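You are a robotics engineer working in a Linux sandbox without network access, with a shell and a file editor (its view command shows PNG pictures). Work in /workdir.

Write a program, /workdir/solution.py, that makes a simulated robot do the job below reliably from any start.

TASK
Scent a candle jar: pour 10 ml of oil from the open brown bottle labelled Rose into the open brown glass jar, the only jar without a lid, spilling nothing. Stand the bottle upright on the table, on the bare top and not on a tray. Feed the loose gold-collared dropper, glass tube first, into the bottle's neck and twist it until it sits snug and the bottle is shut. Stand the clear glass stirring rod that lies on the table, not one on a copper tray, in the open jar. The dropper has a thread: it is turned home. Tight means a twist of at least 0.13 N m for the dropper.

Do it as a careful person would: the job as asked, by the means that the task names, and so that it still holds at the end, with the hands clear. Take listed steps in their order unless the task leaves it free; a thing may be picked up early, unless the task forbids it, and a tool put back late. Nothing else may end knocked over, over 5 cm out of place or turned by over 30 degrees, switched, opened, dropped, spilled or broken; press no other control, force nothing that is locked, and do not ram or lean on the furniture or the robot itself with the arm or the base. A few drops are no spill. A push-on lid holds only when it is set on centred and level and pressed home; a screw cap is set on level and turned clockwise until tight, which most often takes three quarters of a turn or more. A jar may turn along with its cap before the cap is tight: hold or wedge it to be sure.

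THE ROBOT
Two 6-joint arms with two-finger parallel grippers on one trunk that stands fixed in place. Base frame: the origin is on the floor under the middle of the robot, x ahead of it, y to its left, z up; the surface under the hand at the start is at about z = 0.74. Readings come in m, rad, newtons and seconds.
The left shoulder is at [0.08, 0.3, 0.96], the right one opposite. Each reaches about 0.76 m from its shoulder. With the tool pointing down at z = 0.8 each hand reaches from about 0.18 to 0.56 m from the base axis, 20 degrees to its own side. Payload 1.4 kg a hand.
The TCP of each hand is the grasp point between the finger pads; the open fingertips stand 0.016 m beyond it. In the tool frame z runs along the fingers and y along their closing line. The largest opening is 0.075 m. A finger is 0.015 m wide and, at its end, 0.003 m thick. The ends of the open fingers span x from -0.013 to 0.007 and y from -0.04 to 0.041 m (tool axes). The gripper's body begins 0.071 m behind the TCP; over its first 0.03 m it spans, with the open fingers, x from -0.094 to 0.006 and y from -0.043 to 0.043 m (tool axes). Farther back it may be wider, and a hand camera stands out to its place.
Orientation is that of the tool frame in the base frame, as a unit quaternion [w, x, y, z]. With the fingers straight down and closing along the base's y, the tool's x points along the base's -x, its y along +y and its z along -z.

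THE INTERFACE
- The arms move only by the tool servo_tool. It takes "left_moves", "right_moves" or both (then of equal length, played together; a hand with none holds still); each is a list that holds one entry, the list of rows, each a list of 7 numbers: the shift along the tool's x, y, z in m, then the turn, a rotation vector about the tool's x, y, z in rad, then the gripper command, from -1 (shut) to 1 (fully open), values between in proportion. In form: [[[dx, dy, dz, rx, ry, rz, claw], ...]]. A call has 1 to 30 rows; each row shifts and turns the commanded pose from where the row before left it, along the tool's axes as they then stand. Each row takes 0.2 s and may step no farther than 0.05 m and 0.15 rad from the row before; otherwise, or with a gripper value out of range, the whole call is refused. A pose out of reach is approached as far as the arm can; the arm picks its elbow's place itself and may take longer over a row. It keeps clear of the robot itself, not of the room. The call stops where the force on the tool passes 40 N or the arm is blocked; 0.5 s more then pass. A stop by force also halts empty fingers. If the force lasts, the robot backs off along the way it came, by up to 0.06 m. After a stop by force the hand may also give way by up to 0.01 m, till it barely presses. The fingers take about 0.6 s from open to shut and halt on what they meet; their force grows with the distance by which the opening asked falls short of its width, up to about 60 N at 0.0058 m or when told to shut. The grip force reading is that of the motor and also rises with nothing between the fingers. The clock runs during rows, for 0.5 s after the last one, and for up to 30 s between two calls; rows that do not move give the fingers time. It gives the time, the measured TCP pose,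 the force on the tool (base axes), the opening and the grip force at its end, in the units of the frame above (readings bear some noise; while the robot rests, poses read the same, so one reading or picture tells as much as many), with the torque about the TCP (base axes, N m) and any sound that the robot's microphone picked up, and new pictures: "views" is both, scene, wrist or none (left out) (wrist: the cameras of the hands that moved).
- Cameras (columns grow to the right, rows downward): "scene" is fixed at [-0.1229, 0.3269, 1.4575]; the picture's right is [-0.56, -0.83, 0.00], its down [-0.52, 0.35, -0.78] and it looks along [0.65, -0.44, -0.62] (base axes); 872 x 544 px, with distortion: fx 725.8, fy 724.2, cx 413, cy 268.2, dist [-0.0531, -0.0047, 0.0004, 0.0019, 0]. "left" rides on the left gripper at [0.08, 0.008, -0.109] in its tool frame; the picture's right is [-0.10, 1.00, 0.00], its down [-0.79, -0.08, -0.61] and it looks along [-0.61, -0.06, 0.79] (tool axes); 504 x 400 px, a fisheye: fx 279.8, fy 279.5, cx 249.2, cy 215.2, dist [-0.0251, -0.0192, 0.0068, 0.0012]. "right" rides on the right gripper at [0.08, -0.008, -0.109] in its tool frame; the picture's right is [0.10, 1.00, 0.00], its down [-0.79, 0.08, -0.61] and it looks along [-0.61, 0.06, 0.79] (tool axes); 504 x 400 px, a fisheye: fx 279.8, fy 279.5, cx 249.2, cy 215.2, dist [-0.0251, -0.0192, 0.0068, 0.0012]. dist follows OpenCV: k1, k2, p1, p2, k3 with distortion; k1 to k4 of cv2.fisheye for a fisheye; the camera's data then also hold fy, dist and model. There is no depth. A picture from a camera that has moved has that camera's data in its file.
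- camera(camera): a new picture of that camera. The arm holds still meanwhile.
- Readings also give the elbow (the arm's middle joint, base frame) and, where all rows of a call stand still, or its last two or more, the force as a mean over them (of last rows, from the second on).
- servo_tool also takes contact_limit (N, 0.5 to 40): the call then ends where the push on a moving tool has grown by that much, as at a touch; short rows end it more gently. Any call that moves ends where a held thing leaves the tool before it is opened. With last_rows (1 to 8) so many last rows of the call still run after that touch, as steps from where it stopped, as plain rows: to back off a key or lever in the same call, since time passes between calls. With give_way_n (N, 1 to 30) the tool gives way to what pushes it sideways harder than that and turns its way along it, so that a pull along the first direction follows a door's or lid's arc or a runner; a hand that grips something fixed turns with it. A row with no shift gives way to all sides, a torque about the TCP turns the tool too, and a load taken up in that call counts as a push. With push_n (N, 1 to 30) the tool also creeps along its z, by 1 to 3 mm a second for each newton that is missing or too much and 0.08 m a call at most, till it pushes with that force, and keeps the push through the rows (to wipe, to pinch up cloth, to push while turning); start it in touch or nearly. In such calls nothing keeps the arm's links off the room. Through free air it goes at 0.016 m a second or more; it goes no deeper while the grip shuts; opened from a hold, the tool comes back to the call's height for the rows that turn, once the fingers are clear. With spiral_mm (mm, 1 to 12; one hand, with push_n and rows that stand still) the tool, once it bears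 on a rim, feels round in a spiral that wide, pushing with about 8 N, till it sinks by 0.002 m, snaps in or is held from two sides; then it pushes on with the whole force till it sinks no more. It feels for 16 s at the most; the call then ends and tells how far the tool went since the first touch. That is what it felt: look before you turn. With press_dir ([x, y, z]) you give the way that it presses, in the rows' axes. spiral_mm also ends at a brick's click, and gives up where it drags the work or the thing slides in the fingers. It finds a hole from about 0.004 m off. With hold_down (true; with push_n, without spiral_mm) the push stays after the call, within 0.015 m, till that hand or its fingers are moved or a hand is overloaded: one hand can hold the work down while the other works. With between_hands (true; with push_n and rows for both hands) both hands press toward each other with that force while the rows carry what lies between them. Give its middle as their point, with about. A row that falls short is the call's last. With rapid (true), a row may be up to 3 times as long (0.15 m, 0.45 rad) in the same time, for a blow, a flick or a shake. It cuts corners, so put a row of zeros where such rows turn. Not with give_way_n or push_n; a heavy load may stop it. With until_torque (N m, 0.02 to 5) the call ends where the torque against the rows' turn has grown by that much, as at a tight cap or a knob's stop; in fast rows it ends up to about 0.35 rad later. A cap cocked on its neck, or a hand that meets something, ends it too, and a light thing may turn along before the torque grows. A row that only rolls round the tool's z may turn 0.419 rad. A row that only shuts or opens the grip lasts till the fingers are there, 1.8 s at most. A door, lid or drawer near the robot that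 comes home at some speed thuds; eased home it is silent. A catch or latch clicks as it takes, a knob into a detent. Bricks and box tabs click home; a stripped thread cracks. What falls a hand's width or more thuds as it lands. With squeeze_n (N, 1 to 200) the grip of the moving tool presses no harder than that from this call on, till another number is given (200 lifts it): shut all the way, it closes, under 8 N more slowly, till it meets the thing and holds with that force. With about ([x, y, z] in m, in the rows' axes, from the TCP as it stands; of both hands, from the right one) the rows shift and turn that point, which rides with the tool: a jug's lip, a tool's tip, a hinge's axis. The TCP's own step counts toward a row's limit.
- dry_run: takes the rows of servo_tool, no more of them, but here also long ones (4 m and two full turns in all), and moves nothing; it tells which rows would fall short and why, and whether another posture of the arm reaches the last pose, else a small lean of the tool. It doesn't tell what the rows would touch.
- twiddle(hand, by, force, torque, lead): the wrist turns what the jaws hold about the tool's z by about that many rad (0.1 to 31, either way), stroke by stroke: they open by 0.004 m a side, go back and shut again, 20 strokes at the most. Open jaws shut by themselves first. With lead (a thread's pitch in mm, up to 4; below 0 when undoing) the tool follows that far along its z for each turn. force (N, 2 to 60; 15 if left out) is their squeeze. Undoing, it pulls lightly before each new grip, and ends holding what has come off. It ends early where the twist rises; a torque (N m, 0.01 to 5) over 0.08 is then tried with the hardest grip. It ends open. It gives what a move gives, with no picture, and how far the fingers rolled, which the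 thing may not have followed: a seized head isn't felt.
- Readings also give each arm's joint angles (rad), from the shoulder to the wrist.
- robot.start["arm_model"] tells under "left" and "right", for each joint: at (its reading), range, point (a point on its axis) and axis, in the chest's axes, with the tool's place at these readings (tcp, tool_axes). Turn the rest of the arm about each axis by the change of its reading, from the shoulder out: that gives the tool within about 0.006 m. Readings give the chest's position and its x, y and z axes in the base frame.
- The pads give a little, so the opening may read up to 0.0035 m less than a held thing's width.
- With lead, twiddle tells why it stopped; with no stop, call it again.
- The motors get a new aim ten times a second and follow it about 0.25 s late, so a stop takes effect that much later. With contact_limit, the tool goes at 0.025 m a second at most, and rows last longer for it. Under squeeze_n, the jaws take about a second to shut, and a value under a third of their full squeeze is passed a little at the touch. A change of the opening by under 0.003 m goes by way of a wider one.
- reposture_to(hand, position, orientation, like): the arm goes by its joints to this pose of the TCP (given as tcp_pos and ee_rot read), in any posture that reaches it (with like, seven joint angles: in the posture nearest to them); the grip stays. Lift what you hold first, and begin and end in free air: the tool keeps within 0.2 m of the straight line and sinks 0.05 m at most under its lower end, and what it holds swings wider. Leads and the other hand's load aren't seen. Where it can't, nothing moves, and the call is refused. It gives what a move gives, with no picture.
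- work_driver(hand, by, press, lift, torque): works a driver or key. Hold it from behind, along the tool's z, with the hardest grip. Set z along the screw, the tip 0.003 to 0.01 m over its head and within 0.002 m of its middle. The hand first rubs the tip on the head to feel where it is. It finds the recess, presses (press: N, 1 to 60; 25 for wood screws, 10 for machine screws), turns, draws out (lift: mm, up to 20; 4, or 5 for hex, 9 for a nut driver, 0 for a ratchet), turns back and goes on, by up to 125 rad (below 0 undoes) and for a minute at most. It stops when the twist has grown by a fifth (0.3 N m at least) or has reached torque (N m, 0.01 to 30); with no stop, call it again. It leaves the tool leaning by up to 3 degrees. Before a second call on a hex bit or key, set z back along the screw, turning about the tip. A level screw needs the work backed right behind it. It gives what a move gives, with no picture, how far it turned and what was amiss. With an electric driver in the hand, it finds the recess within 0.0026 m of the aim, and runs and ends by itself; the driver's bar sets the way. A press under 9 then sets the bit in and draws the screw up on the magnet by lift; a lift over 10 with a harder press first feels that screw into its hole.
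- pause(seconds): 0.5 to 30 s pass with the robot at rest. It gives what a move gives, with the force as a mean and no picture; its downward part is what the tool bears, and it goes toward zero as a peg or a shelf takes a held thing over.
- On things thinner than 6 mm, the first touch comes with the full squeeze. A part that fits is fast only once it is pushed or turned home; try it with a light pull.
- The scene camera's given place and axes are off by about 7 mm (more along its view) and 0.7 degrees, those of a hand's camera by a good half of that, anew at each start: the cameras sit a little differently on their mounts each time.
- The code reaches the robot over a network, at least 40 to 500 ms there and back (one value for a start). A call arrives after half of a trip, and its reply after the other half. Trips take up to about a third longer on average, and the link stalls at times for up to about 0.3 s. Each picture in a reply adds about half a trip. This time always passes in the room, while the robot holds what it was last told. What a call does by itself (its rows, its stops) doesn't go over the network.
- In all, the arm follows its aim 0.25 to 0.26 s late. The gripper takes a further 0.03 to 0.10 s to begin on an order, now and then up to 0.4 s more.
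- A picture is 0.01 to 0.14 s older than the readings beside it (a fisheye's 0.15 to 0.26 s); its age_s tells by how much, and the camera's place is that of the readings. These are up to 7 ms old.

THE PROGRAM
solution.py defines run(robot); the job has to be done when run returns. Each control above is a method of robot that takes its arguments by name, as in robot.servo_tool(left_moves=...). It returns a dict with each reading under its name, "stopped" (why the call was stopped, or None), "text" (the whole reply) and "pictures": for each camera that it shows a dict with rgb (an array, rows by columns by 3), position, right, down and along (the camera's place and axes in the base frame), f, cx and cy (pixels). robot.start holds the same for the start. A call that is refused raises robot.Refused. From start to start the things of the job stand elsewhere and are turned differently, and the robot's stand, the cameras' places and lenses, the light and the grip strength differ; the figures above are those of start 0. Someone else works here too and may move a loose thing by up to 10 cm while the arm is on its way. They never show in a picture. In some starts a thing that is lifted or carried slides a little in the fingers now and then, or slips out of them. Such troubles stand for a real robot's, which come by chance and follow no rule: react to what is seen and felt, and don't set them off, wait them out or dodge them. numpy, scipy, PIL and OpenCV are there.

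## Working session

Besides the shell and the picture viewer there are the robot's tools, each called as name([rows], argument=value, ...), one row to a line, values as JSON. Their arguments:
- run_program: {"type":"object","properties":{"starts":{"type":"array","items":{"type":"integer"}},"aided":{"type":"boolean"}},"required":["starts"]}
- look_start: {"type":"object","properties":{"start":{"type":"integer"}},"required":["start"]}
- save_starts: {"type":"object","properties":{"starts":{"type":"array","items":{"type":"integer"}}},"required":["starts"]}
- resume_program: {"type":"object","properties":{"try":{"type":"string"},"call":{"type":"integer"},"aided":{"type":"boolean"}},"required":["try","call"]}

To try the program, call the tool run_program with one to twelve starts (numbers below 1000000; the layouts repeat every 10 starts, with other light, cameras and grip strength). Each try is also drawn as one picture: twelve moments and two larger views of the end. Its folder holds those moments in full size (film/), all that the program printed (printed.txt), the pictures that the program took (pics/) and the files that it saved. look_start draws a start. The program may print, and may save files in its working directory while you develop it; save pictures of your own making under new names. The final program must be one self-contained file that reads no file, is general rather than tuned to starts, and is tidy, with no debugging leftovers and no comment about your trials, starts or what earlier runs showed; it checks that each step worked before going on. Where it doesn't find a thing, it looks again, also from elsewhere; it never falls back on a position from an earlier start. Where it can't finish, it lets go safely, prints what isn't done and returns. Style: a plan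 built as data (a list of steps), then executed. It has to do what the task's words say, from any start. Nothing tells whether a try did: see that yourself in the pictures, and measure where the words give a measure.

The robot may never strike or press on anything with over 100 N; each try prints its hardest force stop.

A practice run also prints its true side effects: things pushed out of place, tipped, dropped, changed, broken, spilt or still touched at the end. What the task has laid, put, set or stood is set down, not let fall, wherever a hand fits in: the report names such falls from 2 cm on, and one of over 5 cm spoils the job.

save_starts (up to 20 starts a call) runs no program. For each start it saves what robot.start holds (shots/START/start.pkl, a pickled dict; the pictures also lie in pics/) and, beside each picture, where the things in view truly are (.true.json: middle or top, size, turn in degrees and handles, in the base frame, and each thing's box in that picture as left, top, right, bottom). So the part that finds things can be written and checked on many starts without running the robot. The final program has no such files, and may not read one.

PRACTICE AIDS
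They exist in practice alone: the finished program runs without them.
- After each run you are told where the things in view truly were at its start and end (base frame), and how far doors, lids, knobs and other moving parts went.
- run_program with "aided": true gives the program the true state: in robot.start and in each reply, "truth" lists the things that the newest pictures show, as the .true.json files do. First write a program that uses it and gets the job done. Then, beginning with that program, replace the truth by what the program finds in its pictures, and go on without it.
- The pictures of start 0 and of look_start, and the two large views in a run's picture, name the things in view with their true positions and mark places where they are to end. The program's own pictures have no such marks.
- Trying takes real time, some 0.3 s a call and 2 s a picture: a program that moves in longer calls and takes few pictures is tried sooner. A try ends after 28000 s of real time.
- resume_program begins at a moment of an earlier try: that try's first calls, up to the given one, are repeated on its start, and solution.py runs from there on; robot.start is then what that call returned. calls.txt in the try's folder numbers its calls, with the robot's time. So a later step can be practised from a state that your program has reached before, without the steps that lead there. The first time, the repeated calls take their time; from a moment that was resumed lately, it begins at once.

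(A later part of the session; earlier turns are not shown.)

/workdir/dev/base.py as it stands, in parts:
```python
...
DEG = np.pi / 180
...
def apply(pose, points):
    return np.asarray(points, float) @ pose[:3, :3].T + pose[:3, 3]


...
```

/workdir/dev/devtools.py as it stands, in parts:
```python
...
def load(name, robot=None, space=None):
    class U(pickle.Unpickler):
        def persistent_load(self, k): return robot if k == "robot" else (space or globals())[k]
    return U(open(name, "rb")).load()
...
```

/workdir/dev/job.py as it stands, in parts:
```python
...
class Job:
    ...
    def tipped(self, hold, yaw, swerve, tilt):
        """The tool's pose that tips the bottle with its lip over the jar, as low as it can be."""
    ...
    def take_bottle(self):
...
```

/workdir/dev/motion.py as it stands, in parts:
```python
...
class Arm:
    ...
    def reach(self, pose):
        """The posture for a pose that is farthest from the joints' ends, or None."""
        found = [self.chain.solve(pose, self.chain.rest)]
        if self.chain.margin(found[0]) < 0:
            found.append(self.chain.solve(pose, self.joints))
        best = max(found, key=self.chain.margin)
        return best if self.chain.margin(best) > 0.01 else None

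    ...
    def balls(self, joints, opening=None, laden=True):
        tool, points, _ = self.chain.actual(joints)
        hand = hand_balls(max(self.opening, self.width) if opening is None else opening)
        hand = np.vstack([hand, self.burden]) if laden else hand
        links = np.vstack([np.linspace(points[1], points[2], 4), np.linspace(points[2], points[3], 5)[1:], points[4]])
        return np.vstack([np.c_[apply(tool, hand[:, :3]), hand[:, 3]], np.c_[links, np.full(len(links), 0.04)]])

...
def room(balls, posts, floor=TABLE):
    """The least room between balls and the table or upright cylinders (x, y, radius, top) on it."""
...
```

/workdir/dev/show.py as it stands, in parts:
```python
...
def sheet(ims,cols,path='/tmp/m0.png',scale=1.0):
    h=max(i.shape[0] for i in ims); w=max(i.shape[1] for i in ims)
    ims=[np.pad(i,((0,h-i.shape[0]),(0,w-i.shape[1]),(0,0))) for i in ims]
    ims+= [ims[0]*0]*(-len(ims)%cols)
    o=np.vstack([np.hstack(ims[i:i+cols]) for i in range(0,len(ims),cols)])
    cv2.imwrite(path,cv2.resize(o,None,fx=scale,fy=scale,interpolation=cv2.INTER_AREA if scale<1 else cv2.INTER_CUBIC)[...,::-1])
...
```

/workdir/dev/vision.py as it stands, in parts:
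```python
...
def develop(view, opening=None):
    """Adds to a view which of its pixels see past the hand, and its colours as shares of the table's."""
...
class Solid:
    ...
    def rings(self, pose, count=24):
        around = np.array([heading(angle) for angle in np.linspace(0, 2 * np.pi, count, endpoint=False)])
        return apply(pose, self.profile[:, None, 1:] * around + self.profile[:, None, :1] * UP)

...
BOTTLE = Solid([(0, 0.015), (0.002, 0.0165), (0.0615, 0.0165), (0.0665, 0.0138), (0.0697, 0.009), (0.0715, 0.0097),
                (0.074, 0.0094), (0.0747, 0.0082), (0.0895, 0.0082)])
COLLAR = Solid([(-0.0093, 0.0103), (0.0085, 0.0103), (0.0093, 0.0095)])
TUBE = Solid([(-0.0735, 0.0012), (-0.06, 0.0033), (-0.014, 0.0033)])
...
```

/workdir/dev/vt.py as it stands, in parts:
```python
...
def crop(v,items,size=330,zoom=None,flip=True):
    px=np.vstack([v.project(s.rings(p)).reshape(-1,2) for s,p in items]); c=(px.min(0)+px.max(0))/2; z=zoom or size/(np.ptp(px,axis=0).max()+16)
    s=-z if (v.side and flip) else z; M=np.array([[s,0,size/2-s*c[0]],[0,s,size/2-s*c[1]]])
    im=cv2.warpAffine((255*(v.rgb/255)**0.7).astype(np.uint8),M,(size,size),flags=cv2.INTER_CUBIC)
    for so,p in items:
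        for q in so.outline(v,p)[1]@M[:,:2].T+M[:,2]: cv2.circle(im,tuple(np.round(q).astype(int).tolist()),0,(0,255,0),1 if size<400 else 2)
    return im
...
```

run_program(starts=[3], aided=true)

```text
start 3: the program ran to its end; ended at 247 s after 178 calls; force stops 0; side effects: drop rose/cap is still touched; picture: runs/013_start3/film.png
truly, at the start (base frame, m): dropper bottle middle [0.518, 0.032, 0.787], turned -64.0 degrees; candle jar middle [0.598, 0.045, 0.785], turned -50.0 degrees; white table top [0.58, -0.05, 0.74], turned -90.0 degrees; glass stirring rod middle [0.402, -0.117, 0.744], turned 79.0 degrees; scent wheel chart middle [0.518, 0.308, 0.74], its own corners [[0.581, 0.371, 0.74], [0.455, 0.371, 0.74], [0.455, 0.245, 0.74], [0.581, 0.245, 0.74]], 100% lying open; scent wheel chart middle [0.525, -0.417, 0.74], its own corners [[0.463, -0.353, 0.74], [0.461, -0.479, 0.741], [0.587, -0.481, 0.74], [0.589, -0.355, 0.74]], 100% lying open; fragrance sheet middle [0.589, -0.281, 0.74], its own corners [[0.695, -0.337, 0.74], [0.694, -0.223, 0.74], [0.482, -0.225, 0.74], [0.483, -0.339, 0.74]], 100% lying open; fragrance sheet middle [0.56, 0.439, 0.74], its own corners [[0.667, 0.384, 0.74], [0.665, 0.498, 0.74], [0.453, 0.495, 0.74], [0.455, 0.381, 0.741]], 100% lying open; instruction card middle [0.59, -0.14, 0.74], turned -91.0 degrees; hold button middle [0.497, -0.054, 0.758], slid to -0.0 (shut 0.0, open 0.001); power button middle [0.487, -0.049, 0.758], slid to -0.0 (shut 0.0, open 0.001); unit button middle [0.497, -0.044, 0.758], slid to -0.0 (shut 0.0, open 0.001); pen middle [0.595, -0.498, 0.744], turned -4.0 degrees; probe thermometer middle [0.582, -0.046, 0.749], turned 2.0 degrees; dropper middle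 [0.404, 0.01, 0.751], turned -90.0 degrees; pen middle [0.603, -0.534, 0.744], turned 1.0 degrees
truly, at the end (base frame, m): dropper bottle middle [0.358, 0.104, 0.785], turned -79.0 degrees; candle jar middle [0.597, 0.042, 0.785], turned -50.0 degrees; white table top [0.58, -0.05, 0.74], turned -90.0 degrees; glass stirring rod middle [0.402, -0.117, 0.744], turned 79.0 degrees; dropper middle [0.359, 0.106, 0.82], turned 129.0 degrees; power button middle [0.487, -0.049, 0.758], slid to -0.0 (shut 0.0, open 0.001); unit button middle [0.497, -0.044, 0.758], slid to -0.0 (shut 0.0, open 0.001); hold button middle [0.497, -0.054, 0.758], slid to -0.0 (shut 0.0, open 0.001); probe thermometer middle [0.582, -0.046, 0.749], turned 2.0 degrees; copper tray middle [0.583, 0.045, 0.747], turned -89.0 degrees; wooden wick holder middle [0.579, 0.001, 0.743], turned 1.0 degrees; scent wheel chart middle [0.518, 0.308, 0.74], its own corners [[0.581, 0.371, 0.74], [0.455, 0.371, 0.74], [0.455, 0.245, 0.74], [0.581, 0.245, 0.74]], 100% lying open; round-headed scent strip middle [0.644, 0.028, 0.751], turned 43.0 degrees; round-headed scent strip middle [0.645, 0.029, 0.75], turned 46.0 degrees; round-headed scent strip middle [0.645, 0.025, 0.75], turned 41.0 degrees; instruction card middle [0.59, -0.14, 0.74], turned -91.0 degrees
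truly, parts that move: hold button slides from 0 (shut) to 1 (open) mm: -0 at the start, -0 to -0 on the way, -0 at the end; power button slides from 0 (shut) to 1 (open) mm: -0 at the start, -0 to -0 on the way, -0 at the end; unit button slides from 0 (shut) to 1 (open) mm: -0 at the start, -0 to -0 on the way, -0 at the end; kitchen scale tare button slides from 0 (shut) to 2 (open) mm: -0 at the start, -0 to -0 on the way, -0 at the end
```

```bash
cd /workdir; grep -v -E '^ +[~^]' runs/013_start3/log.txt | grep -v -E "CHECK|regard bottle|locate (jar|bottle)" | tr -s ' '
```

```text
[3/-1] (([0.2 0. 0.84] body) ([0.2 0. 0.75] body) ([0.2 0. 0.84] body))
[6/-1] (ok ([ 0.25 -0.05 0.75] body) ok)
[9/-1] (ok ok ok)
[12/-1] (ok ok ok)
[15/-1] (ok ([ 0.25 -0.2 0.75] body) ok)
[20/-1] (([ 0.2 -0.02 0.77] body) ([ 0.16 -0.02 0.77] body) ([ 0.22 -0.02 0.77] body) ([ 0.28 -0.02 0.77] body) ([ 0.24 -0.02 0.77] body))
[25/-1] (([ 0.19 -0.02 0.85] body) ([ 0.16 -0.02 0.85] body) ([ 0.2 -0.02 0.85] body) ([ 0.31 -0.02 0.85] body) ([ 0.26 -0.02 0.85] body))
[30/-1] (ok ok ok ([ 0.13 -0.02 0.92] body) ok)
[50/-1] locate dropper [0.391 0.021 0.75 ] [-1. -0.021 -0.003] 1 0.8709
[50/-1] locate rod [ 0.717 -0.022 0.746] [ 0.995 0.079 -0.068] 0.3968 0.4496
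[54/1] choose grasp the bottle 0.7197 -0.5236
[56/2] confirm bottle [ 2.8 -2.1 -0.4] 0.7823
[61/3] confirm bottle [-1.6 1.5 0.4] 0.8134
[62/3] picked bottle 0.0306 [39.2 -0.3 22.8]
[64/4] choose tip the bottle over the jar 1 (-0.9348 -0.8727)
[70/6] confirm jar [ 0.552 -0.316 -0.539] 0.8046
[75/6] tilt 91.62 92.11
[81/8] confirm jar [ 0.6 -3.7 1. ] 0.7797
[86/8] tilt 93.21 93.58
[92/10] confirm jar [-1.251 0.453 -0.485] 0.8363
[92/10] choose stand the bottle on the bare table 0.7228 [0.37 0.12 0.74]
[104/12] confirm bottle [ 1.7 -1.4 -0.3] 0.9524
[109/14] locate dropper [0.393 0.022 0.75 ] [-0.999 0.001 -0.055] 1 0.8654
[109/14] choose grasp the dropper 0.71 (0 -1)
[111/15] confirm dropper [ 0.017 1.246 -0.063] 0.8782
[116/16] confirm dropper [ 0.384 0.717 -0.105] 0.8354
[117/16] picked dropper 0.0202 [-1.7 -0. 4.9]
[119/17] regard dropper 0.7232 [-0.4 0.3 2.5] [ 0.001 -0.113 -0.165]
[119/17] choose turn the dropper round 0.8198 [[-0.5 0.865 -0.055] [ 0.32 0.01 0.75 ]]
[133/19] locate dropper [0.317 0.007 0.751] [-0.513 0.858 -0.016] 0.9596 0.9221
[135/20] confirm dropper [-1.181 0.148 -0.034] 0.8182
[140/21] confirm dropper [-0.301 0.73 -0.031] 0.9221
[141/21] picked dropper 0.0191 [0. 0. 7.7]
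[143/22] regard dropper 0.8509 [1.101 0.127 0.966] [-0.019 -0.516 0.054]
[152/24] off [-0.8 -1.9 -0.9] 0.8628
[152/24] off [-0.321 0.398 0.633] 0.8628
[152/24] regard dropper 0.7481 [ 2.2 -0.1 -3.1] [-1.9 0.6 4.2]
[152/24] sight [ -1.1 -6.5 104.6] [1.6 4.2] true [ -1. -7. 103.] 5
[158/26] off [-0.618 -1.337 -0.22 ] 0.9343
[158/26] off [-0.128 0.259 0.767] 0.9343
[158/26] regard dropper 0.7396 [-1.326 -0.001 -0.751] [-0.096 0.069 0.247]
[158/26] sight [ 0.7 -0.7 103. ] [-0.015 -0.062] true [ 1. -1. 101.] 0
[172/28] off [-0.9 -2.4 -0.2] 0.949
[172/28] off [-0.44 0.421 0.374] 0.949
[172/28] regard dropper 0.3509 [ 1.362 -0.14 0.075] [ 6. -0.5 -11.5]
[172/28] sight [ 2.1 3. 47.7] [ -5.3 -11.7] true [ 1. -2. 47.] 1
[178/30] off [-0.8 -1.7 0.3] 0.7804
[178/30] off [-0.977 1.362 1.367] 0.7804
[178/30] regard dropper 0.3547 [-2.2 1.1 0.7] [-2.7 1.4 4.3]
[178/30] sight [ 1.3 4.8 35.7] [1.2 5.5] true [ 1. 2. 35.] 14
```

```bash
cd /workdir/dev; export OMP_NUM_THREADS=1; python3 - <<'E'
from vt import *
import job; job.log=lambda *a:None
S=load('../runs/013_start3/shots.pkl'); M=load('../runs/013_start3/moves.pkl'); n,J=load('../runs/013_start3/take_bottle.ck')
print([s[2]['candle jar']['centre'][:2] for s in S[3:12]])
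L=J.left; post=J.rig.posts['jar']
for m in M:
    a=m['left']
    if 71<=a[8]<=77:
        B=L.balls(a[1]); r=[room(b[None],post) for b in B]; print(a[8],round(a[7],1),np.argmin(r),round(min(r),4),a[2],round(np.arccos((a[9]@L.hold)[2,2])/DEG))
o=[]
for t in range(0,100,10):
    P=J.tipped(L.hold,-0.9348,-0.8727,t*DEG); B=L.balls(L.reach(P)); r=[room(b[None],post) for b in B]; ring=BOTTLE.rings(P@L.hold).reshape(-1,3)
    o.append((t,int(np.argmin(r)),round(1000*min(r)),round(1000*(apply(P@L.hold,[0,0,0.0895])[2]-post[0][3]))))
print(o)
ims=[]
for k in (26,28):
    for i in (0,1):
        v=develop(S[k-1+i][1],S[k-1+i][3]['width']); v.pose=S[k][3]['vp'][i]; d=S[k][3]['d']; ims.append(crop(v,[(COLLAR,d),(TUBE,d),(BOTTLE,S[k][3]['poses']['bottle'])],600)[:,170:430])
v=develop(S[22][1],S[22][3]['width']); d=v.tool@S[23][3]['hold']['right'][1]; ims.append(crop(v,[(COLLAR,d),(TUBE,d)],600,2.5)[:,170:430])
sheet(ims,5)
E
```

```text
[[0.598, 0.045], [0.598, 0.045], [0.598, 0.045], [0.598, 0.045], [0.597, 0.043], [0.597, 0.043], [0.597, 0.042], [0.597, 0.042], [0.597, 0.042]]
71 90.3 21 0.0109 [-4.3  4.4  0.1] 89
72 91.1 21 0.0122 [ 4.8 -3.9  0.1] 90
73 91.9 21 0.0114 [-0.2  0.   0.1] 90
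74 92.7 21 0.009 [-5.6  5.4  1.2] 91
75 101.3 21 0.009 [-4.5  3.9  0.7] 91
76 105.6 40 0.0002 [ 8.9 -2.3 -1.6] 1
77 106.4 40 0.0032 [-0.8 -0.6 -1.6] 1
[(0, 40, 10, 112), (10, 40, 10, 110), (20, 40, 10, 106), (30, 40, 10, 92), (40, 41, 16, 79), (50, 12, 12, 67), (60, 12, 10, 58), (70, 14, 11, 50), (80, 14, 10, 43), (90, 21, 11, 46)]
```

View /tmp/m0.png

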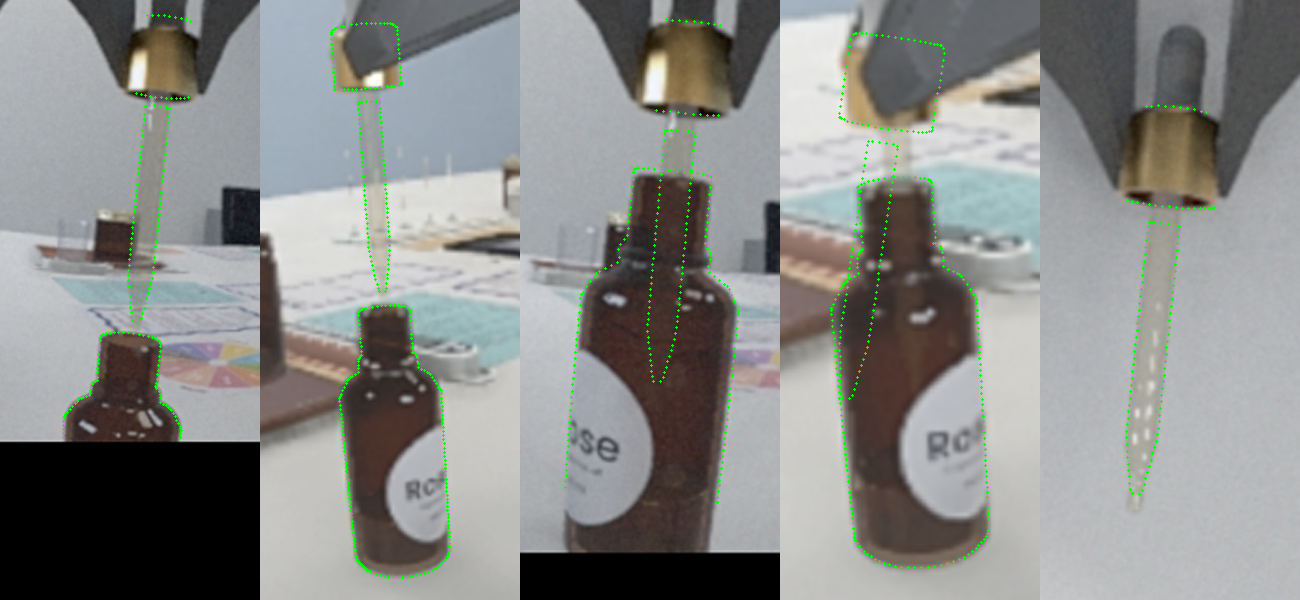

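```bash
cd /workdir/dev; wc -l *.py; cat base.py survey.py
```

```text
    23 a1.py
     8 a2.py
    34 a3.py
    38 a4.py
    16 a5.py
    23 a6.py
    11 a7.py
    11 a8.py
     5 a9.py
   105 ba0.py
   191 base.py
   147 base0.py
     5 build.py
    35 calib.py
    37 devtools.py
    22 e1.py
    29 e2.py
     6 e3.py
    50 e4.py
    16 e5.py
    34 e6.py
    17 e7.py
    34 e8.py
    25 fake.py
   384 job.py
    24 k1.py
   224 motion.py
    51 motion0.py
    28 offline.py
    18 resurvey.py
    16 show.py
   191 survey.py
   298 vision.py
    24 vt.py
    28 x.py
  2208 total
from collections import namedtuple
from itertools import product

import cv2
import numpy as np
from scipy.optimize import least_squares
from scipy.spatial.transform import Rotation

UP = np.array([0.0, 0.0, 1.0])
DEG = np.pi / 180
TABLE = 0.74
SIDES = ("left", "right")


def unit(v):
    v = np.asarray(v, float)
    return v / np.linalg.norm(v, axis=-1, keepdims=True)


def turn(vec):
    return cv2.Rodrigues(np.asarray(vec, float))[0]


def turn_vec(rot):
    return cv2.Rodrigues(np.ascontiguousarray(rot))[0].ravel()


def cross(a, b):
    a, b = np.asarray(a), np.asarray(b)
    return a[..., [1, 2, 0]] * b[..., [2, 0, 1]] - a[..., [2, 0, 1]] * b[..., [1, 2, 0]]


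def frame(rot=None, pos=None):
    out = np.eye(4)
    if rot is not None:
        out[:3, :3] = rot
    if pos is not None:
        out[:3, 3] = pos
    return out


def inverse(pose):
    return frame(pose[:3, :3].T, -pose[:3, :3].T @ pose[:3, 3])


def apply(pose, points):
    return np.asarray(points, float) @ pose[:3, :3].T + pose[:3, 3]


def shifted(pose, by):
    return frame(pose[:3, :3], pose[:3, 3] + by)


def heading(yaw):
    return np.array([np.cos(yaw), np.sin(yaw), 0.0])


def bearing(way):
    return np.arctan2(way[1], way[0])


def tool_rot(yaw, dip):
    """Tool axes for fingers that point along `yaw`, `dip` below the horizon, and close level."""
    z = heading(yaw) * np.cos(dip) - UP * np.sin(dip)
    y = heading(yaw + np.pi / 2)
    return np.column_stack([cross(y, z), y, z])


class View:
    """A picture with its lens and its pose."""

    def __init__(self, picture):
        self.rgb = np.asarray(picture["rgb"], np.uint8)
        self.focal = np.array([picture["f"], picture.get("fy", picture["f"])])
        self.centre = np.array([picture["cx"], picture["cy"]])
        self.fisheye = picture.get("model") == "fisheye"
        self.dist = np.asarray(picture.get("dist", np.zeros(5)), float)
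        u, _, vt = np.linalg.svd(np.column_stack([picture[k] for k in ("right", "down", "along")]))
        self.pose = frame(u @ vt, picture["position"])

    def distort(self, xy):
        k1, k2, p1, p2, k3 = self.dist
        x, y = xy[..., 0], xy[..., 1]
        r2 = np.minimum(x * x + y * y, 2.0)
        gain = 1 + r2 * (k1 + r2 * (k2 + r2 * k3))
        return np.stack([x * gain + 2 * p1 * x * y + p2 * (r2 + 2 * x * x),
                         y * gain + 2 * p2 * x * y + p1 * (r2 + 2 * y * y)], -1)

    def bend(self, angle):
        k1, k2, k3, k4 = self.dist
        a2 = angle * angle
        return angle * (1 + a2 * (k1 + a2 * (k2 + a2 * (k3 + a2 * k4))))

    def pixels(self, local):
        if self.fisheye:
            radius = np.hypot(local[..., 0], local[..., 1]) + 1e-12
            flat = local[..., :2] * (self.bend(np.arctan2(radius, local[..., 2])) / radius)[..., None]
        else:
            flat = self.distort(local[..., :2] / np.maximum(local[..., 2:], 1e-3))
        return flat * self.focal + self.centre

    def project(self, points, pose=None):
        return self.pixels(apply(inverse(self.pose if pose is None else pose), points))

    def local_rays(self, pixels):
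        flat = (np.asarray(pixels, float) - self.centre) / self.focal
        if self.fisheye:
            radius = np.linalg.norm(flat, axis=-1, keepdims=True) + 1e-12
            angle = radius.copy()
            for _ in range(10):
                angle += radius - self.bend(angle)
            return np.concatenate([flat / radius * np.sin(angle), np.cos(angle)], -1)
        xy = flat.copy()
        for _ in range(8):
            xy += flat - self.distort(xy)
        return unit(np.concatenate([xy, np.ones_like(xy[..., :1])], -1))

    def rays(self, pixels):
        return self.local_rays(pixels) @ self.pose[:3, :3].T

    def on_level(self, pixels, z):
        rays = self.rays(pixels)
        return self.pose[:3, 3] + rays * ((z - self.pose[2, 3]) / np.minimum(rays[..., 2:], -1e-3))


class Chain:
    """One arm's kinematics: as its motors report it, and as it truly stands."""

    OFFSET, SAG, MOUNT, BASE, LINKS = slice(0, 6), slice(6, 12), slice(12, 18), slice(18, 24), slice(24, 28)
    USUAL = np.r_[np.zeros(6), np.array([0, 0.045, 0, 0.4, 0.25, 0]) * DEG, np.zeros(16)]
    SPREAD = np.r_[np.array([1, 1, 1, 4, 2, 2.5, 0.01, 0.02, 0.05, 0.25, 0.2, 0.01]) * DEG,
                   [0.35 * DEG] * 3, [0.0035] * 3, np.array([0.25, 0.7, 0.01]) * DEG, [0.002, 0.002, 0.005],
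                   [0.0015] * 4]
    BACKLASH = np.array([0.15, 0.05, 0.02, 0.02, 0.04, 0.05]) * DEG
    MASSES = np.array([0.1, 1.47, 0.98, 0.47, 0.4, 0.6])

    def __init__(self, model, chest):
        self.live = [i for i, axis in enumerate(model["axis"]) if np.any(axis)]
        self.axes = unit(np.array(model["axis"])[self.live]) @ chest[:3, :3].T
        self.points = apply(chest, np.array(model["point"])[self.live])
        self.rest = np.array(model["at"])[self.live]
        self.low, self.high = np.array(model["range"])[self.live].T
        u, _, vt = np.linalg.svd(np.array(model["tool_axes"]).T)
        self.tool = chest @ frame(u @ vt, model["tcp"])
        self.errors = self.USUAL.copy()

    def reported(self, joints):
        """The tool's pose, and each joint's point and axis, by the motors' reckoning."""
        rot, pos, points, axes = np.eye(3), np.zeros(3), [], []
        for axis, point, angle in zip(self.axes, self.points, joints - self.rest):
            points.append(rot @ point + pos)
            axes.append(rot @ axis)
            rot = rot @ turn(axis * angle)
            pos = points[-1] - rot @ point
        return frame(rot, pos) @ self.tool, np.array(points), np.array(axes)

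    def load(self, joints):
        tool, points, axes = self.reported(joints)
        centres = (points + np.vstack([points[1:], apply(tool, [-0.044, 0, -0.05])])) / 2
        beyond = np.cumsum(self.MASSES[::-1])[::-1, None]
        moment = np.cumsum((centres * self.MASSES[:, None])[::-1], 0)[::-1] - beyond * points
        return np.sum(axes * cross(moment, -9.81 * UP), 1)

    def actual(self, joints, play=0.0):
        """Like `reported`, with the errors that the survey has found."""
        errors = self.errors
        tool, points, axes = self.reported(joints + errors[self.OFFSET] + errors[self.SAG] * self.load(joints) + play)
        lean = turn(errors[self.BASE][:3])
        base = frame(lean, points[0] - lean @ points[0] + errors[self.BASE][3:])
        tool = shifted(tool, errors[self.LINKS] @ unit(np.diff(points[1:], axis=0)))
        return base @ tool, apply(base, points), axes @ lean.T

    def solve(self, goal, seed, forward=None):
        """Joint angles that bring the tool to the pose, or None."""
        joints, before = np.array(seed, float), np.inf
        for count in range(40):
            pose, points, axes = (forward or self.actual)(joints)
            miss = np.r_[goal[:3, 3] - pose[:3, 3], 0.2 * turn_vec(goal[:3, :3] @ pose[:3, :3].T)]
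            size = np.linalg.norm(miss)
            if size < 5e-5:
                return joints
            if count > 8 and size > 0.98 * before:
                break
            jac = np.vstack([cross(axes, pose[:3, 3] - points).T, 0.2 * axes.T])
            step = np.linalg.solve(jac.T @ jac + 1e-5 * np.eye(6), jac.T @ miss)
            joints = np.clip(joints + step * min(1.0, 0.4 / np.abs(step).max()), self.low - 0.1, self.high + 0.1)
            before = size
        return None

    def margin(self, joints):
        return -1.0 if joints is None else float(np.minimum(joints - self.low, self.high - joints).min())
from base import *  # DEV


class Plan:
    """A picture redrawn as seen straight from above, at the height of the table."""

    PITCH = 0.0015
    CORNER = np.array([0.1, -0.7])
    SHAPE = (560, 930)
    GRID = np.dstack([*(np.indices(SHAPE) * PITCH + CORNER[:, None, None]), np.full(SHAPE, TABLE)])

    def __init__(self, view):
        self.view, self.pose = view, view.pose.copy()
        grey = cv2.cvtColor(view.rgb, cv2.COLOR_RGB2GRAY).astype(np.float32)
        dark = (cv2.blur(grey, (3, 3)) < 0.5 * np.percentile(grey, 75)).astype(np.uint8)
        dark = cv2.dilate(cv2.morphologyEx(dark, cv2.MORPH_OPEN, np.ones((9, 9))), np.ones((5, 5)))
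        pixels = view.project(self.GRID).astype(np.float32)
        flat = cv2.remap(np.log(grey + 20), pixels, None, cv2.INTER_LINEAR, borderMode=cv2.BORDER_REPLICATE)
        seen = cv2.remap(1 - dark, pixels, None, cv2.INTER_NEAREST)
        seen &= np.sum((self.GRID - self.pose[:3, 3]) ** 2, -1) < 0.0032 * view.focal[0] * (self.pose[2, 3] - TABLE)
        self.detail = cv2.GaussianBlur(flat, (0, 0), 0.9) - cv2.GaussianBlur(flat, (0, 0), 4)
        self.usable = cv2.erode(seen, np.ones((21, 21)), borderValue=0) & (cv2.blur(abs(self.detail), (15, 15)) > 0.01)

    def rays(self, cells):
        points = np.c_[cells[:, ::-1] * self.PITCH + self.CORNER, np.full(len(cells), TABLE)]
        return unit(apply(inverse(self.pose), points))

    @staticmethod
    def track(first, second, cells, half, reach):
        """Where patches of the first drawing lie in the second."""
        found, edge = [], half + reach
        for x, y in cells.astype(int):
            window = second[max(y - edge, 0):y + edge + 1, max(x - edge, 0):x + edge + 1]
            if min(window.shape) <= 2 * edge:
                continue
            score = cv2.matchTemplate(window, first[y - half:y + half + 1, x - half:x + half + 1], cv2.TM_CCOEFF_NORMED)
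            _, best, _, (i, j) = cv2.minMaxLoc(score)
            if best < 0.65 or min(i, j) == 0 or max(i, j) == 2 * reach:
                continue
            s = score[j - 1:j + 2, i - 1:i + 2].astype(float)
            mixed = (s[2, 2] + s[0, 0] - s[0, 2] - s[2, 0]) / 4
            curve = np.array([[s[1, 2] + s[1, 0] - 2 * best, mixed], [mixed, s[2, 1] + s[0, 1] - 2 * best]])
            if np.linalg.eigvalsh(curve)[1] < -0.02:
                fine = np.linalg.solve(curve, [s[1, 0] - s[1, 2], s[0, 1] - s[2, 1]]) / 2
                found.append([[x, y], fine + [x + i - reach, y + j - reach]])
        return np.array(found, float).reshape(-1, 2, 2).transpose(1, 0, 2)

    def match(self, other):
        """Pairs of rays, one of each camera, that meet the same spots of the table; or None."""
        cells = cv2.goodFeaturesToTrack(np.tanh(20 * self.detail), 150, 0.01, 8, mask=self.usable & other.usable, blockSize=9)
        if cells is None:
            return None
        warp = np.eye(3)
        for half, reach, slack in ((13, 34, 1.5), (10, 4, 0.5)):
            second = cv2.warpPerspective(other.detail, warp, self.SHAPE[::-1], flags=cv2.INTER_CUBIC | cv2.WARP_INVERSE_MAP)
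            here, there = self.track(self.detail, second, cells[:, 0], half, reach)
            if len(here) < 16:
                return None
            there = cv2.perspectiveTransform(there[None].copy(), warp)[0]
            warp, good = cv2.findHomography(here.copy(), there, cv2.RANSAC, slack)
            if warp is None or good.sum() < 16:
                return None
        good = good.ravel() > 0
        return (self.rays(here[good]), other.rays(there[good])) if good.mean() > 0.4 else None


class Survey:
    """Finds the errors of both arms and all cameras from the flat print that the pictures share."""

    PLAY = np.array([0.08, 0.05, 0.05, 0.08, 0.08, 0.08]) * DEG
    SCENE = np.r_[[0.7 * DEG] * 3, [0.008] * 3]
    PRINT = TABLE + 0.0005

    def __init__(self, chains, mounts):
        self.chains, self.given_mounts = chains, mounts
        self.views, self.plans, self.pairs, self.tips = [], [], [], {}

    def mount(self, side):
        error = self.chains[side].errors[Chain.MOUNT]
        return self.given_mounts[side] @ frame(turn(error[:3]), error[3:])

    def place(self, view):
        """Sets the view's pose, and how that changes with the arm's errors and with its own."""
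        if view.side is None:
            view.pose = frame(turn(view.own[:3]) @ view.given[:3, :3], view.given[:3, 3] + view.own[3:])
            view.change = np.hstack([np.zeros((6, len(Chain.USUAL))), np.eye(6)])
            return
        chain = self.chains[view.side]
        view.tool, points, axes = chain.actual(view.joints, view.play + view.own)
        view.pose = view.tool @ self.mount(view.side)
        rot, pos, zero = view.pose[:3, :3], view.pose[:3, 3], np.zeros((3, 3))
        joints = np.vstack([axes.T, cross(axes, pos - points).T])
        base = np.block([[np.eye(3), zero], [cross(np.eye(3), pos - points[0]).T, np.eye(3)]])
        links = np.vstack([np.zeros((3, 4)), unit(np.diff(points[1:], axis=0)).T])
        mount = np.block([[rot, zero], [zero, rot]])
        view.change = np.hstack([joints, joints * chain.load(view.joints), mount, base, links, joints])

    def view(self, picture, side=None, joints=None, play=0.0):
        view = View(picture)
        view.side, view.given, view.own, view.play = side, view.pose, np.zeros(6), play
        if side:
            chain = self.chains[side]
            exact = chain.solve(view.given @ inverse(self.given_mounts[side]), joints, chain.reported)
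            view.joints = joints if exact is None else exact
        self.place(view)
        return view

    def add(self, *views):
        """Ties the views to earlier ones and fits all errors anew."""
        found = []
        for view in views:
            plan = Plan(view)
            shared = np.array([cv2.countNonZero(plan.usable & other.usable) for other in self.plans])
            ranked = {side: [k for k in np.argsort(-shared) if self.views[k].side == side] for side in (*SIDES, None)}
            for index in [k for side, ks in ranked.items() for k in ks[:3 if side == view.side else 2]]:
                rays = plan.match(self.plans[index]) if shared[index] > 1000 else None
                if rays is not None:
                    found.append((len(self.views), index, *rays))
            self.views.append(view)
            self.plans.append(plan)
        for pair in sorted(found, key=lambda pair: -len(pair[2])):
            self.tie(pair)

    def tie(self, pair):
        """Keeps a pair of views' matches if they agree with all that is known."""
        state, before = self.state(), self.refine()
        self.pairs.append(pair)
        for scale in (100, 100, 3, 0.5, 0.3):
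            after = self.refine(scale)
        if after - before > 35 + 0.5 * len(pair[2]):
            self.pairs.pop()
            self.restore(state)

    def tied(self, side):
        """How many of this hand's views are tied to others."""
        return len({k for pair in self.pairs for k in pair[:2] if self.views[k].side == side})

    def state(self):
        return np.concatenate([self.chains[s].errors - Chain.USUAL for s in SIDES] + [v.own for v in self.views])

    def restore(self, state):
        count = 2 * len(Chain.USUAL)
        for side, errors in zip(SIDES, state[:count].reshape(2, -1)):
            self.chains[side].errors = Chain.USUAL + errors
        for view, own in zip(self.views, state[count:].reshape(-1, 6)):
            view.own = own
            self.place(view)

    def footprints(self, view, rays):
        """Where rays meet the table, how that changes with the camera's pose, and a pixel's size there."""
        rays = rays @ view.pose[:3, :3].T
        reach = rays * ((self.PRINT - view.pose[2, 3]) / rays[:, 2:])
        slide = np.eye(3)[:2] - (rays[:, :2] / rays[:, 2:])[..., None] * UP
        swing = cross(np.eye(3), reach[:, None]).transpose(0, 2, 1)
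        size = np.linalg.norm(reach, axis=1) / np.sqrt(abs(rays[:, 2])) / view.focal[0]
        return (view.pose[:3, 3] + reach)[:, :2], np.concatenate([slide @ swing, slide], -1), size

    def refine(self, newest_scale=0.3):
        """One robust Gauss-Newton step; gives the misfit before it."""
        count = len(Chain.USUAL)
        arm_slots = {"left": np.arange(count), "right": count + np.arange(count), None: np.arange(count)}
        spread = np.concatenate([Chain.SPREAD] * 2 + [self.PLAY if v.side else self.SCENE for v in self.views])
        state = self.state()
        normal, slope, misfit = np.diag(spread ** -2.0), state / spread ** 2, np.sum((state / spread) ** 2)
        change = np.zeros((6 * len(self.views), len(state)))
        for i, view in enumerate(self.views):
            change[6 * i:6 * i + 6, np.r_[arm_slots[view.side], 2 * count + 6 * i + np.arange(6)]] = view.change
        pose_normal, pose_slope = np.zeros((len(change), len(change))), np.zeros(len(change))
        for (i, j, first, second), scale in zip(self.pairs, [0.3] * (len(self.pairs) - 1) + [newest_scale]):
            ends = [self.footprints(self.views[k], rays) for k, rays in ((i, first), (j, second))]
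            miss, size = ends[0][0] - ends[1][0], np.hypot(ends[0][2], ends[1][2])
            jac = np.concatenate([ends[0][1], -ends[1][1]], -1)
            for column, k, end in zip((5, 11), (i, j), ends):
                jac[..., column] -= miss * ((end[2] / size) ** 2 / (self.views[k].pose[2, 3] - TABLE))[:, None]
            pixels = np.linalg.norm(miss, axis=1) / size
            weight = 1 / (0.3 * size * np.sqrt(1 + (pixels / scale) ** 2))
            misfit += np.sum(np.log1p((pixels / 0.3) ** 2))
            jac, slots = (jac * weight[:, None, None]).reshape(-1, 12), np.r_[6 * i:6 * i + 6, 6 * j:6 * j + 6]
            pose_normal[np.ix_(slots, slots)] += jac.T @ jac
            pose_slope[slots] += jac.T @ (miss * weight[:, None]).ravel()
        normal += change.T @ pose_normal @ change
        slope += change.T @ pose_slope
        for side, (view, points, pixels) in self.tips.items():
            mount, slots = self.mount(side), arm_slots[side][Chain.MOUNT]
            at = view.project(points, mount).ravel()
            jac = np.array([view.project(points, mount @ frame(turn(d[:3]), d[3:])).ravel() - at for d in np.eye(6) * 1e-4]).T / 1e-4
            normal[np.ix_(slots, slots)] += jac.T @ jac / 0.5 ** 2
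            slope[slots] += jac.T @ (at - pixels.ravel()) / 0.5 ** 2
            misfit += np.sum((at - pixels.ravel()) ** 2) / 0.5 ** 2
        self.restore(state - np.linalg.solve(normal, slope))
        return misfit
```

```bash
cd /workdir/dev; cat motion.py
```

```text
from survey import *  # DEV

WIDE = 0.075


class Trouble(Exception):
    """A step has not worked."""


def blend(start, end, share):
    rot = start[:3, :3] @ turn(share * turn_vec(start[:3, :3].T @ end[:3, :3]))
    return frame(rot, start[:3, 3] + share * (end[:3, 3] - start[:3, 3]))


def apart(first, second):
    """Distance and angle between two poses."""
    return np.linalg.norm(first[:3, 3] - second[:3, 3]), np.linalg.norm(turn_vec(first[:3, :3].T @ second[:3, :3]))


def line(start, end, step=0.015, swing=0.08):
    distance, angle = apart(start, end)
    count = max(1, int(np.ceil(max(distance / step, angle / swing))))
    return [blend(start, end, (i + 1) / count) for i in range(count)]


def turned(pose, point, vec):
    rot = turn(vec)
    return frame(rot, point - rot @ point) @ pose


def hand_balls(opening):
    """Balls (x, y, z, radius) in the tool frame that cover the gripper and its camera."""
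    finger = np.array([[1, 2, 11.5, 5], [0, 4, 2, 6.5], [-9, 3, 1, 6], [-2, 6, -12, 9], [-18, 5, -12, 8], [-4, 10, -30, 12],
                       [-30, 9, -32, 12], [-7, 14, -55, 17], [-35, 14, -54, 17], [-61, 14, -58, 16], [-87, 5, -63, 13],
                       [-87, 21, -63, 13]]) + [0, 500 * opening, 0, 0]
    body = [[x, y, -79, 16] for x in (-8, -44, -81) for y in (-30, 0, 30)]
    rest = [[-44, 0, -108, 33], [-44, 0, -140, 33], [-44, 0, -175, 36], [5, 0, -117, 12], [30, 0, -117, 12],
            [55, 0, -117, 12], [85, 0, -117, 19]]
    return np.vstack([finger, finger * [1, -1, 1, 1], body, rest]) / 1000


class Arm:
    def __init__(self, side, start):
        self.side, self.sign = side, 1 if side == "left" else -1
        self.chain = Chain(start["arm_model"][side], frame(np.array(start["chest axes"]).T, start["chest position"]))
        self.joints, self.play = self.chain.rest, np.zeros(6)
        self.opening, self.holds, self.hold, self.burden = WIDE, None, None, np.zeros((0, 4))
        self.read(start)
        self.aim = self.joints

    def read(self, reply):
        def get(name):
            return np.array(reply[f"{self.side}_{name}"])

        self.reading = frame(Rotation.from_quat(np.roll(get("ee_rot"), -1)).as_matrix(), get("tcp_pos"))
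        self.width, self.force, self.torque = float(get("grip_width")), get("contact_force"), get("wrist_torque")
        coarse = get("joint angles")[self.chain.live]
        joints = self.chain.solve(self.reading, coarse, self.chain.reported)
        joints = coarse if joints is None else joints
        self.play = np.clip(self.play - (joints - self.joints), -Chain.BACKLASH, Chain.BACKLASH)
        self.joints = joints

    def pose(self):
        return self.chain.actual(self.joints, self.play)[0]

    def aimed_pose(self):
        return self.chain.actual(self.aim)[0]

    def reach(self, pose):
        """The posture for a pose that is farthest from the joints' ends, or None."""
        found = [self.chain.solve(pose, self.chain.rest)]
        if self.chain.margin(found[0]) < 0:
            found.append(self.chain.solve(pose, self.joints))
        best = max(found, key=self.chain.margin)
        return best if self.chain.margin(best) > 0.01 else None

    def follow(self, poses, joints=None):
        """Postures along a row of poses, or None."""
        path = [self.aim if joints is None else joints]
        for pose in poses:
            path.append(self.chain.solve(pose, path[-1]))
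            if self.chain.margin(path[-1]) < 0:
                return None
        return path[1:]

    def balls(self, joints, opening=None, laden=True):
        tool, points, _ = self.chain.actual(joints)
        hand = hand_balls(max(self.opening, self.width) if opening is None else opening)
        hand = np.vstack([hand, self.burden]) if laden else hand
        links = np.vstack([np.linspace(points[1], points[2], 4), np.linspace(points[2], points[3], 5)[1:], points[4]])
        return np.vstack([np.c_[apply(tool, hand[:, :3]), hand[:, 3]], np.c_[links, np.full(len(links), 0.04)]])

    def row(self, joints):
        step = inverse(self.chain.reported(self.aim)[0]) @ self.chain.reported(joints)[0]
        self.aim = joints
        return [float(v) for v in (*step[:3, 3], *turn_vec(step[:3, :3]), np.clip(2 * self.opening / WIDE - 1, -1, 1))]


def gap(first, second):
    """The least room between two sets of balls."""
    return float((np.linalg.norm(first[:, None, :3] - second[:, :3], axis=-1) - first[:, 3:] - second[:, 3]).min())


def room(balls, posts, floor=TABLE):
    """The least room between balls and the table or upright cylinders (x, y, radius, top) on it."""
    least = (balls[:, 2] - balls[:, 3]).min() - floor
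    for x, y, radius, top in posts:
        beside, above = np.hypot(balls[:, 0] - x, balls[:, 1] - y) - radius, balls[:, 2] - top
        least = min(least, (np.hypot(np.maximum(beside, 0), np.maximum(above, 0)) - balls[:, 3]).min())
    return float(least)


class Rig:
    """The robot, moved in true coordinates."""

    def __init__(self, robot):
        self.robot, self.posts = robot, {}
        self.arms = {side: Arm(side, robot.start) for side in SIDES}
        mounts = {side: inverse(arm.reading) @ View(robot.start["pictures"][side]).pose for side, arm in self.arms.items()}
        self.survey = Survey({side: arm.chain for side, arm in self.arms.items()}, mounts)
        self.reply = robot.start

    def other(self, arm):
        return self.arms["right" if arm.side == "left" else "left"]

    def call(self, control, **arguments):
        self.reply = getattr(self.robot, control)(**arguments)
        for arm in self.arms.values():
            arm.read(self.reply)
        return self.reply

    def view(self, picture, camera):
        arm = self.arms.get(camera)
        return self.survey.view(picture, camera, arm.joints, arm.play) if arm else self.survey.view(picture)

    def look(self, camera, tie=False):
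        view = self.view(self.robot.camera(camera=camera)["pictures"][camera], camera)
        if tie:
            self.survey.add(view)
        return view

    def play(self, paths, **options):
        """Runs the arms through their postures together; gives the reason if a stop that was asked for ended it."""
        count = max(map(len, paths.values()))
        rows = {arm: [] for arm in paths}
        for i in range(count):
            ends = {arm: (arm.aim, path[min(i, len(path) - 1)]) for arm, path in paths.items()}
            spans = [apart(*(arm.chain.reported(q)[0] for q in pair)) for arm, pair in ends.items()]
            parts = max(1, int(np.ceil(np.max(np.array(spans) / [0.04, 0.13]))))
            for arm, (start, end) in ends.items():
                rows[arm] += [arm.row(q) for q in np.linspace(start, end, parts + 1)[1:]]
        for i in range(0, max(map(len, rows.values())), 30):
            stopped = self.call("servo_tool", **{f"{arm.side}_moves": [rows[arm][i:i + 30]] for arm in paths}, **options)["stopped"]
            if not stopped and "out of reach" in self.reply["text"]:
                stopped = "it fell short"
            if stopped:
                for arm in paths:
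                    arm.aim = arm.joints
                if not {"contact_limit", "until_torque"} & set(options):
                    raise Trouble(f"a move was stopped: {stopped}")
                return stopped
        return None

    def glide(self, arm, *goals, step=0.015, swing=0.08, **options):
        """Moves the tool along straight lines through the goals."""
        starts = [arm.aimed_pose(), *goals]
        path = arm.follow([pose for start, end in zip(starts, goals) for pose in line(start, end, step, swing)])
        if path is None:
            raise Trouble(f"the {arm.side} hand cannot reach along its way")
        return self.play({arm: path}, **options)

    def settle(self, arm, goal, within=0.001, tries=3):
        """Takes out what the soft joints have left of the way to the goal."""
        for _ in range(tries):
            distance, angle = apart(arm.pose(), goal)
            wanted = arm.chain.solve(goal, arm.joints)
            if wanted is None or distance + 0.05 * angle < within:
                break
            aim = arm.aim + 0.8 * (wanted - arm.joints - arm.play)
            self.play({arm: [np.clip(np.clip(aim, wanted - 0.04, wanted + 0.04), arm.chain.low, arm.chain.high)]})

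    def creep(self, arm, goal, within=0.0007):
        """Goes slowly to a near goal, keeping the lead that the aim has over the tool."""
        self.glide(arm, goal @ inverse(arm.pose()) @ arm.aimed_pose(), step=0.004, swing=0.04)
        self.settle(arm, goal, within)

    def grip(self, arm, opening, **options):
        arm.opening = opening
        self.play({arm: [arm.aim] * 2}, **options)
        return arm.width

    def clearance(self, arm, joints, opening=None, laden=True, ignore=(), floor=TABLE):
        balls, other = arm.balls(joints, opening, laden), self.other(arm)
        posts = [post for name, posts in self.posts.items() if name not in ignore for post in posts]
        return min(room(balls, posts, floor), gap(balls, other.balls(other.joints)) - 0.01)

    def route(self, arm, goal):
        """Postures that lead clear of everything to the goal posture, or None."""
        def raised(joints, height):
            pose = arm.chain.actual(joints)[0]
            for lift in (height, height / 2):
                found = arm.chain.solve(shifted(pose, lift * UP), joints)
                if found is not None:
                    return np.clip(found, arm.chain.low + 0.02, arm.chain.high - 0.02)
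            return joints

        need = min(0.025, self.clearance(arm, arm.aim) - 0.002, self.clearance(arm, goal) - 0.002)
        detours = [[], [raised((arm.aim + goal) / 2, 0.06)]] + [[raised(arm.aim, h), raised(goal, h)] for h in (0.06, 0.12, 0.2)]
        detours += [[raised(arm.aim, h), raised(arm.chain.rest, 0.1), raised(goal, h)] for h in (0.0, 0.1)]
        for detour in detours:
            stops, path = [arm.aim, *detour, goal], []
            for start, end in zip(stops, stops[1:]):
                path += list(np.linspace(start, end, 2 + int(np.max(abs(end - start) / [0.06, 0.08, 0.1, 0.1, 0.1, 0.11])))[1:])
            if all(self.clearance(arm, joints) > need for joints in path):
                return path
        return None

    def travel(self, arm, goal):
        """Goes to a pose or a posture by any clear way."""
        joints = arm.reach(goal) if np.ndim(goal) == 2 else goal
        path = None if joints is None else self.route(arm, joints)
        if path is None:
            raise Trouble(f"the {arm.side} hand finds no clear way")
        self.play({arm: path + path[-1:]})
```

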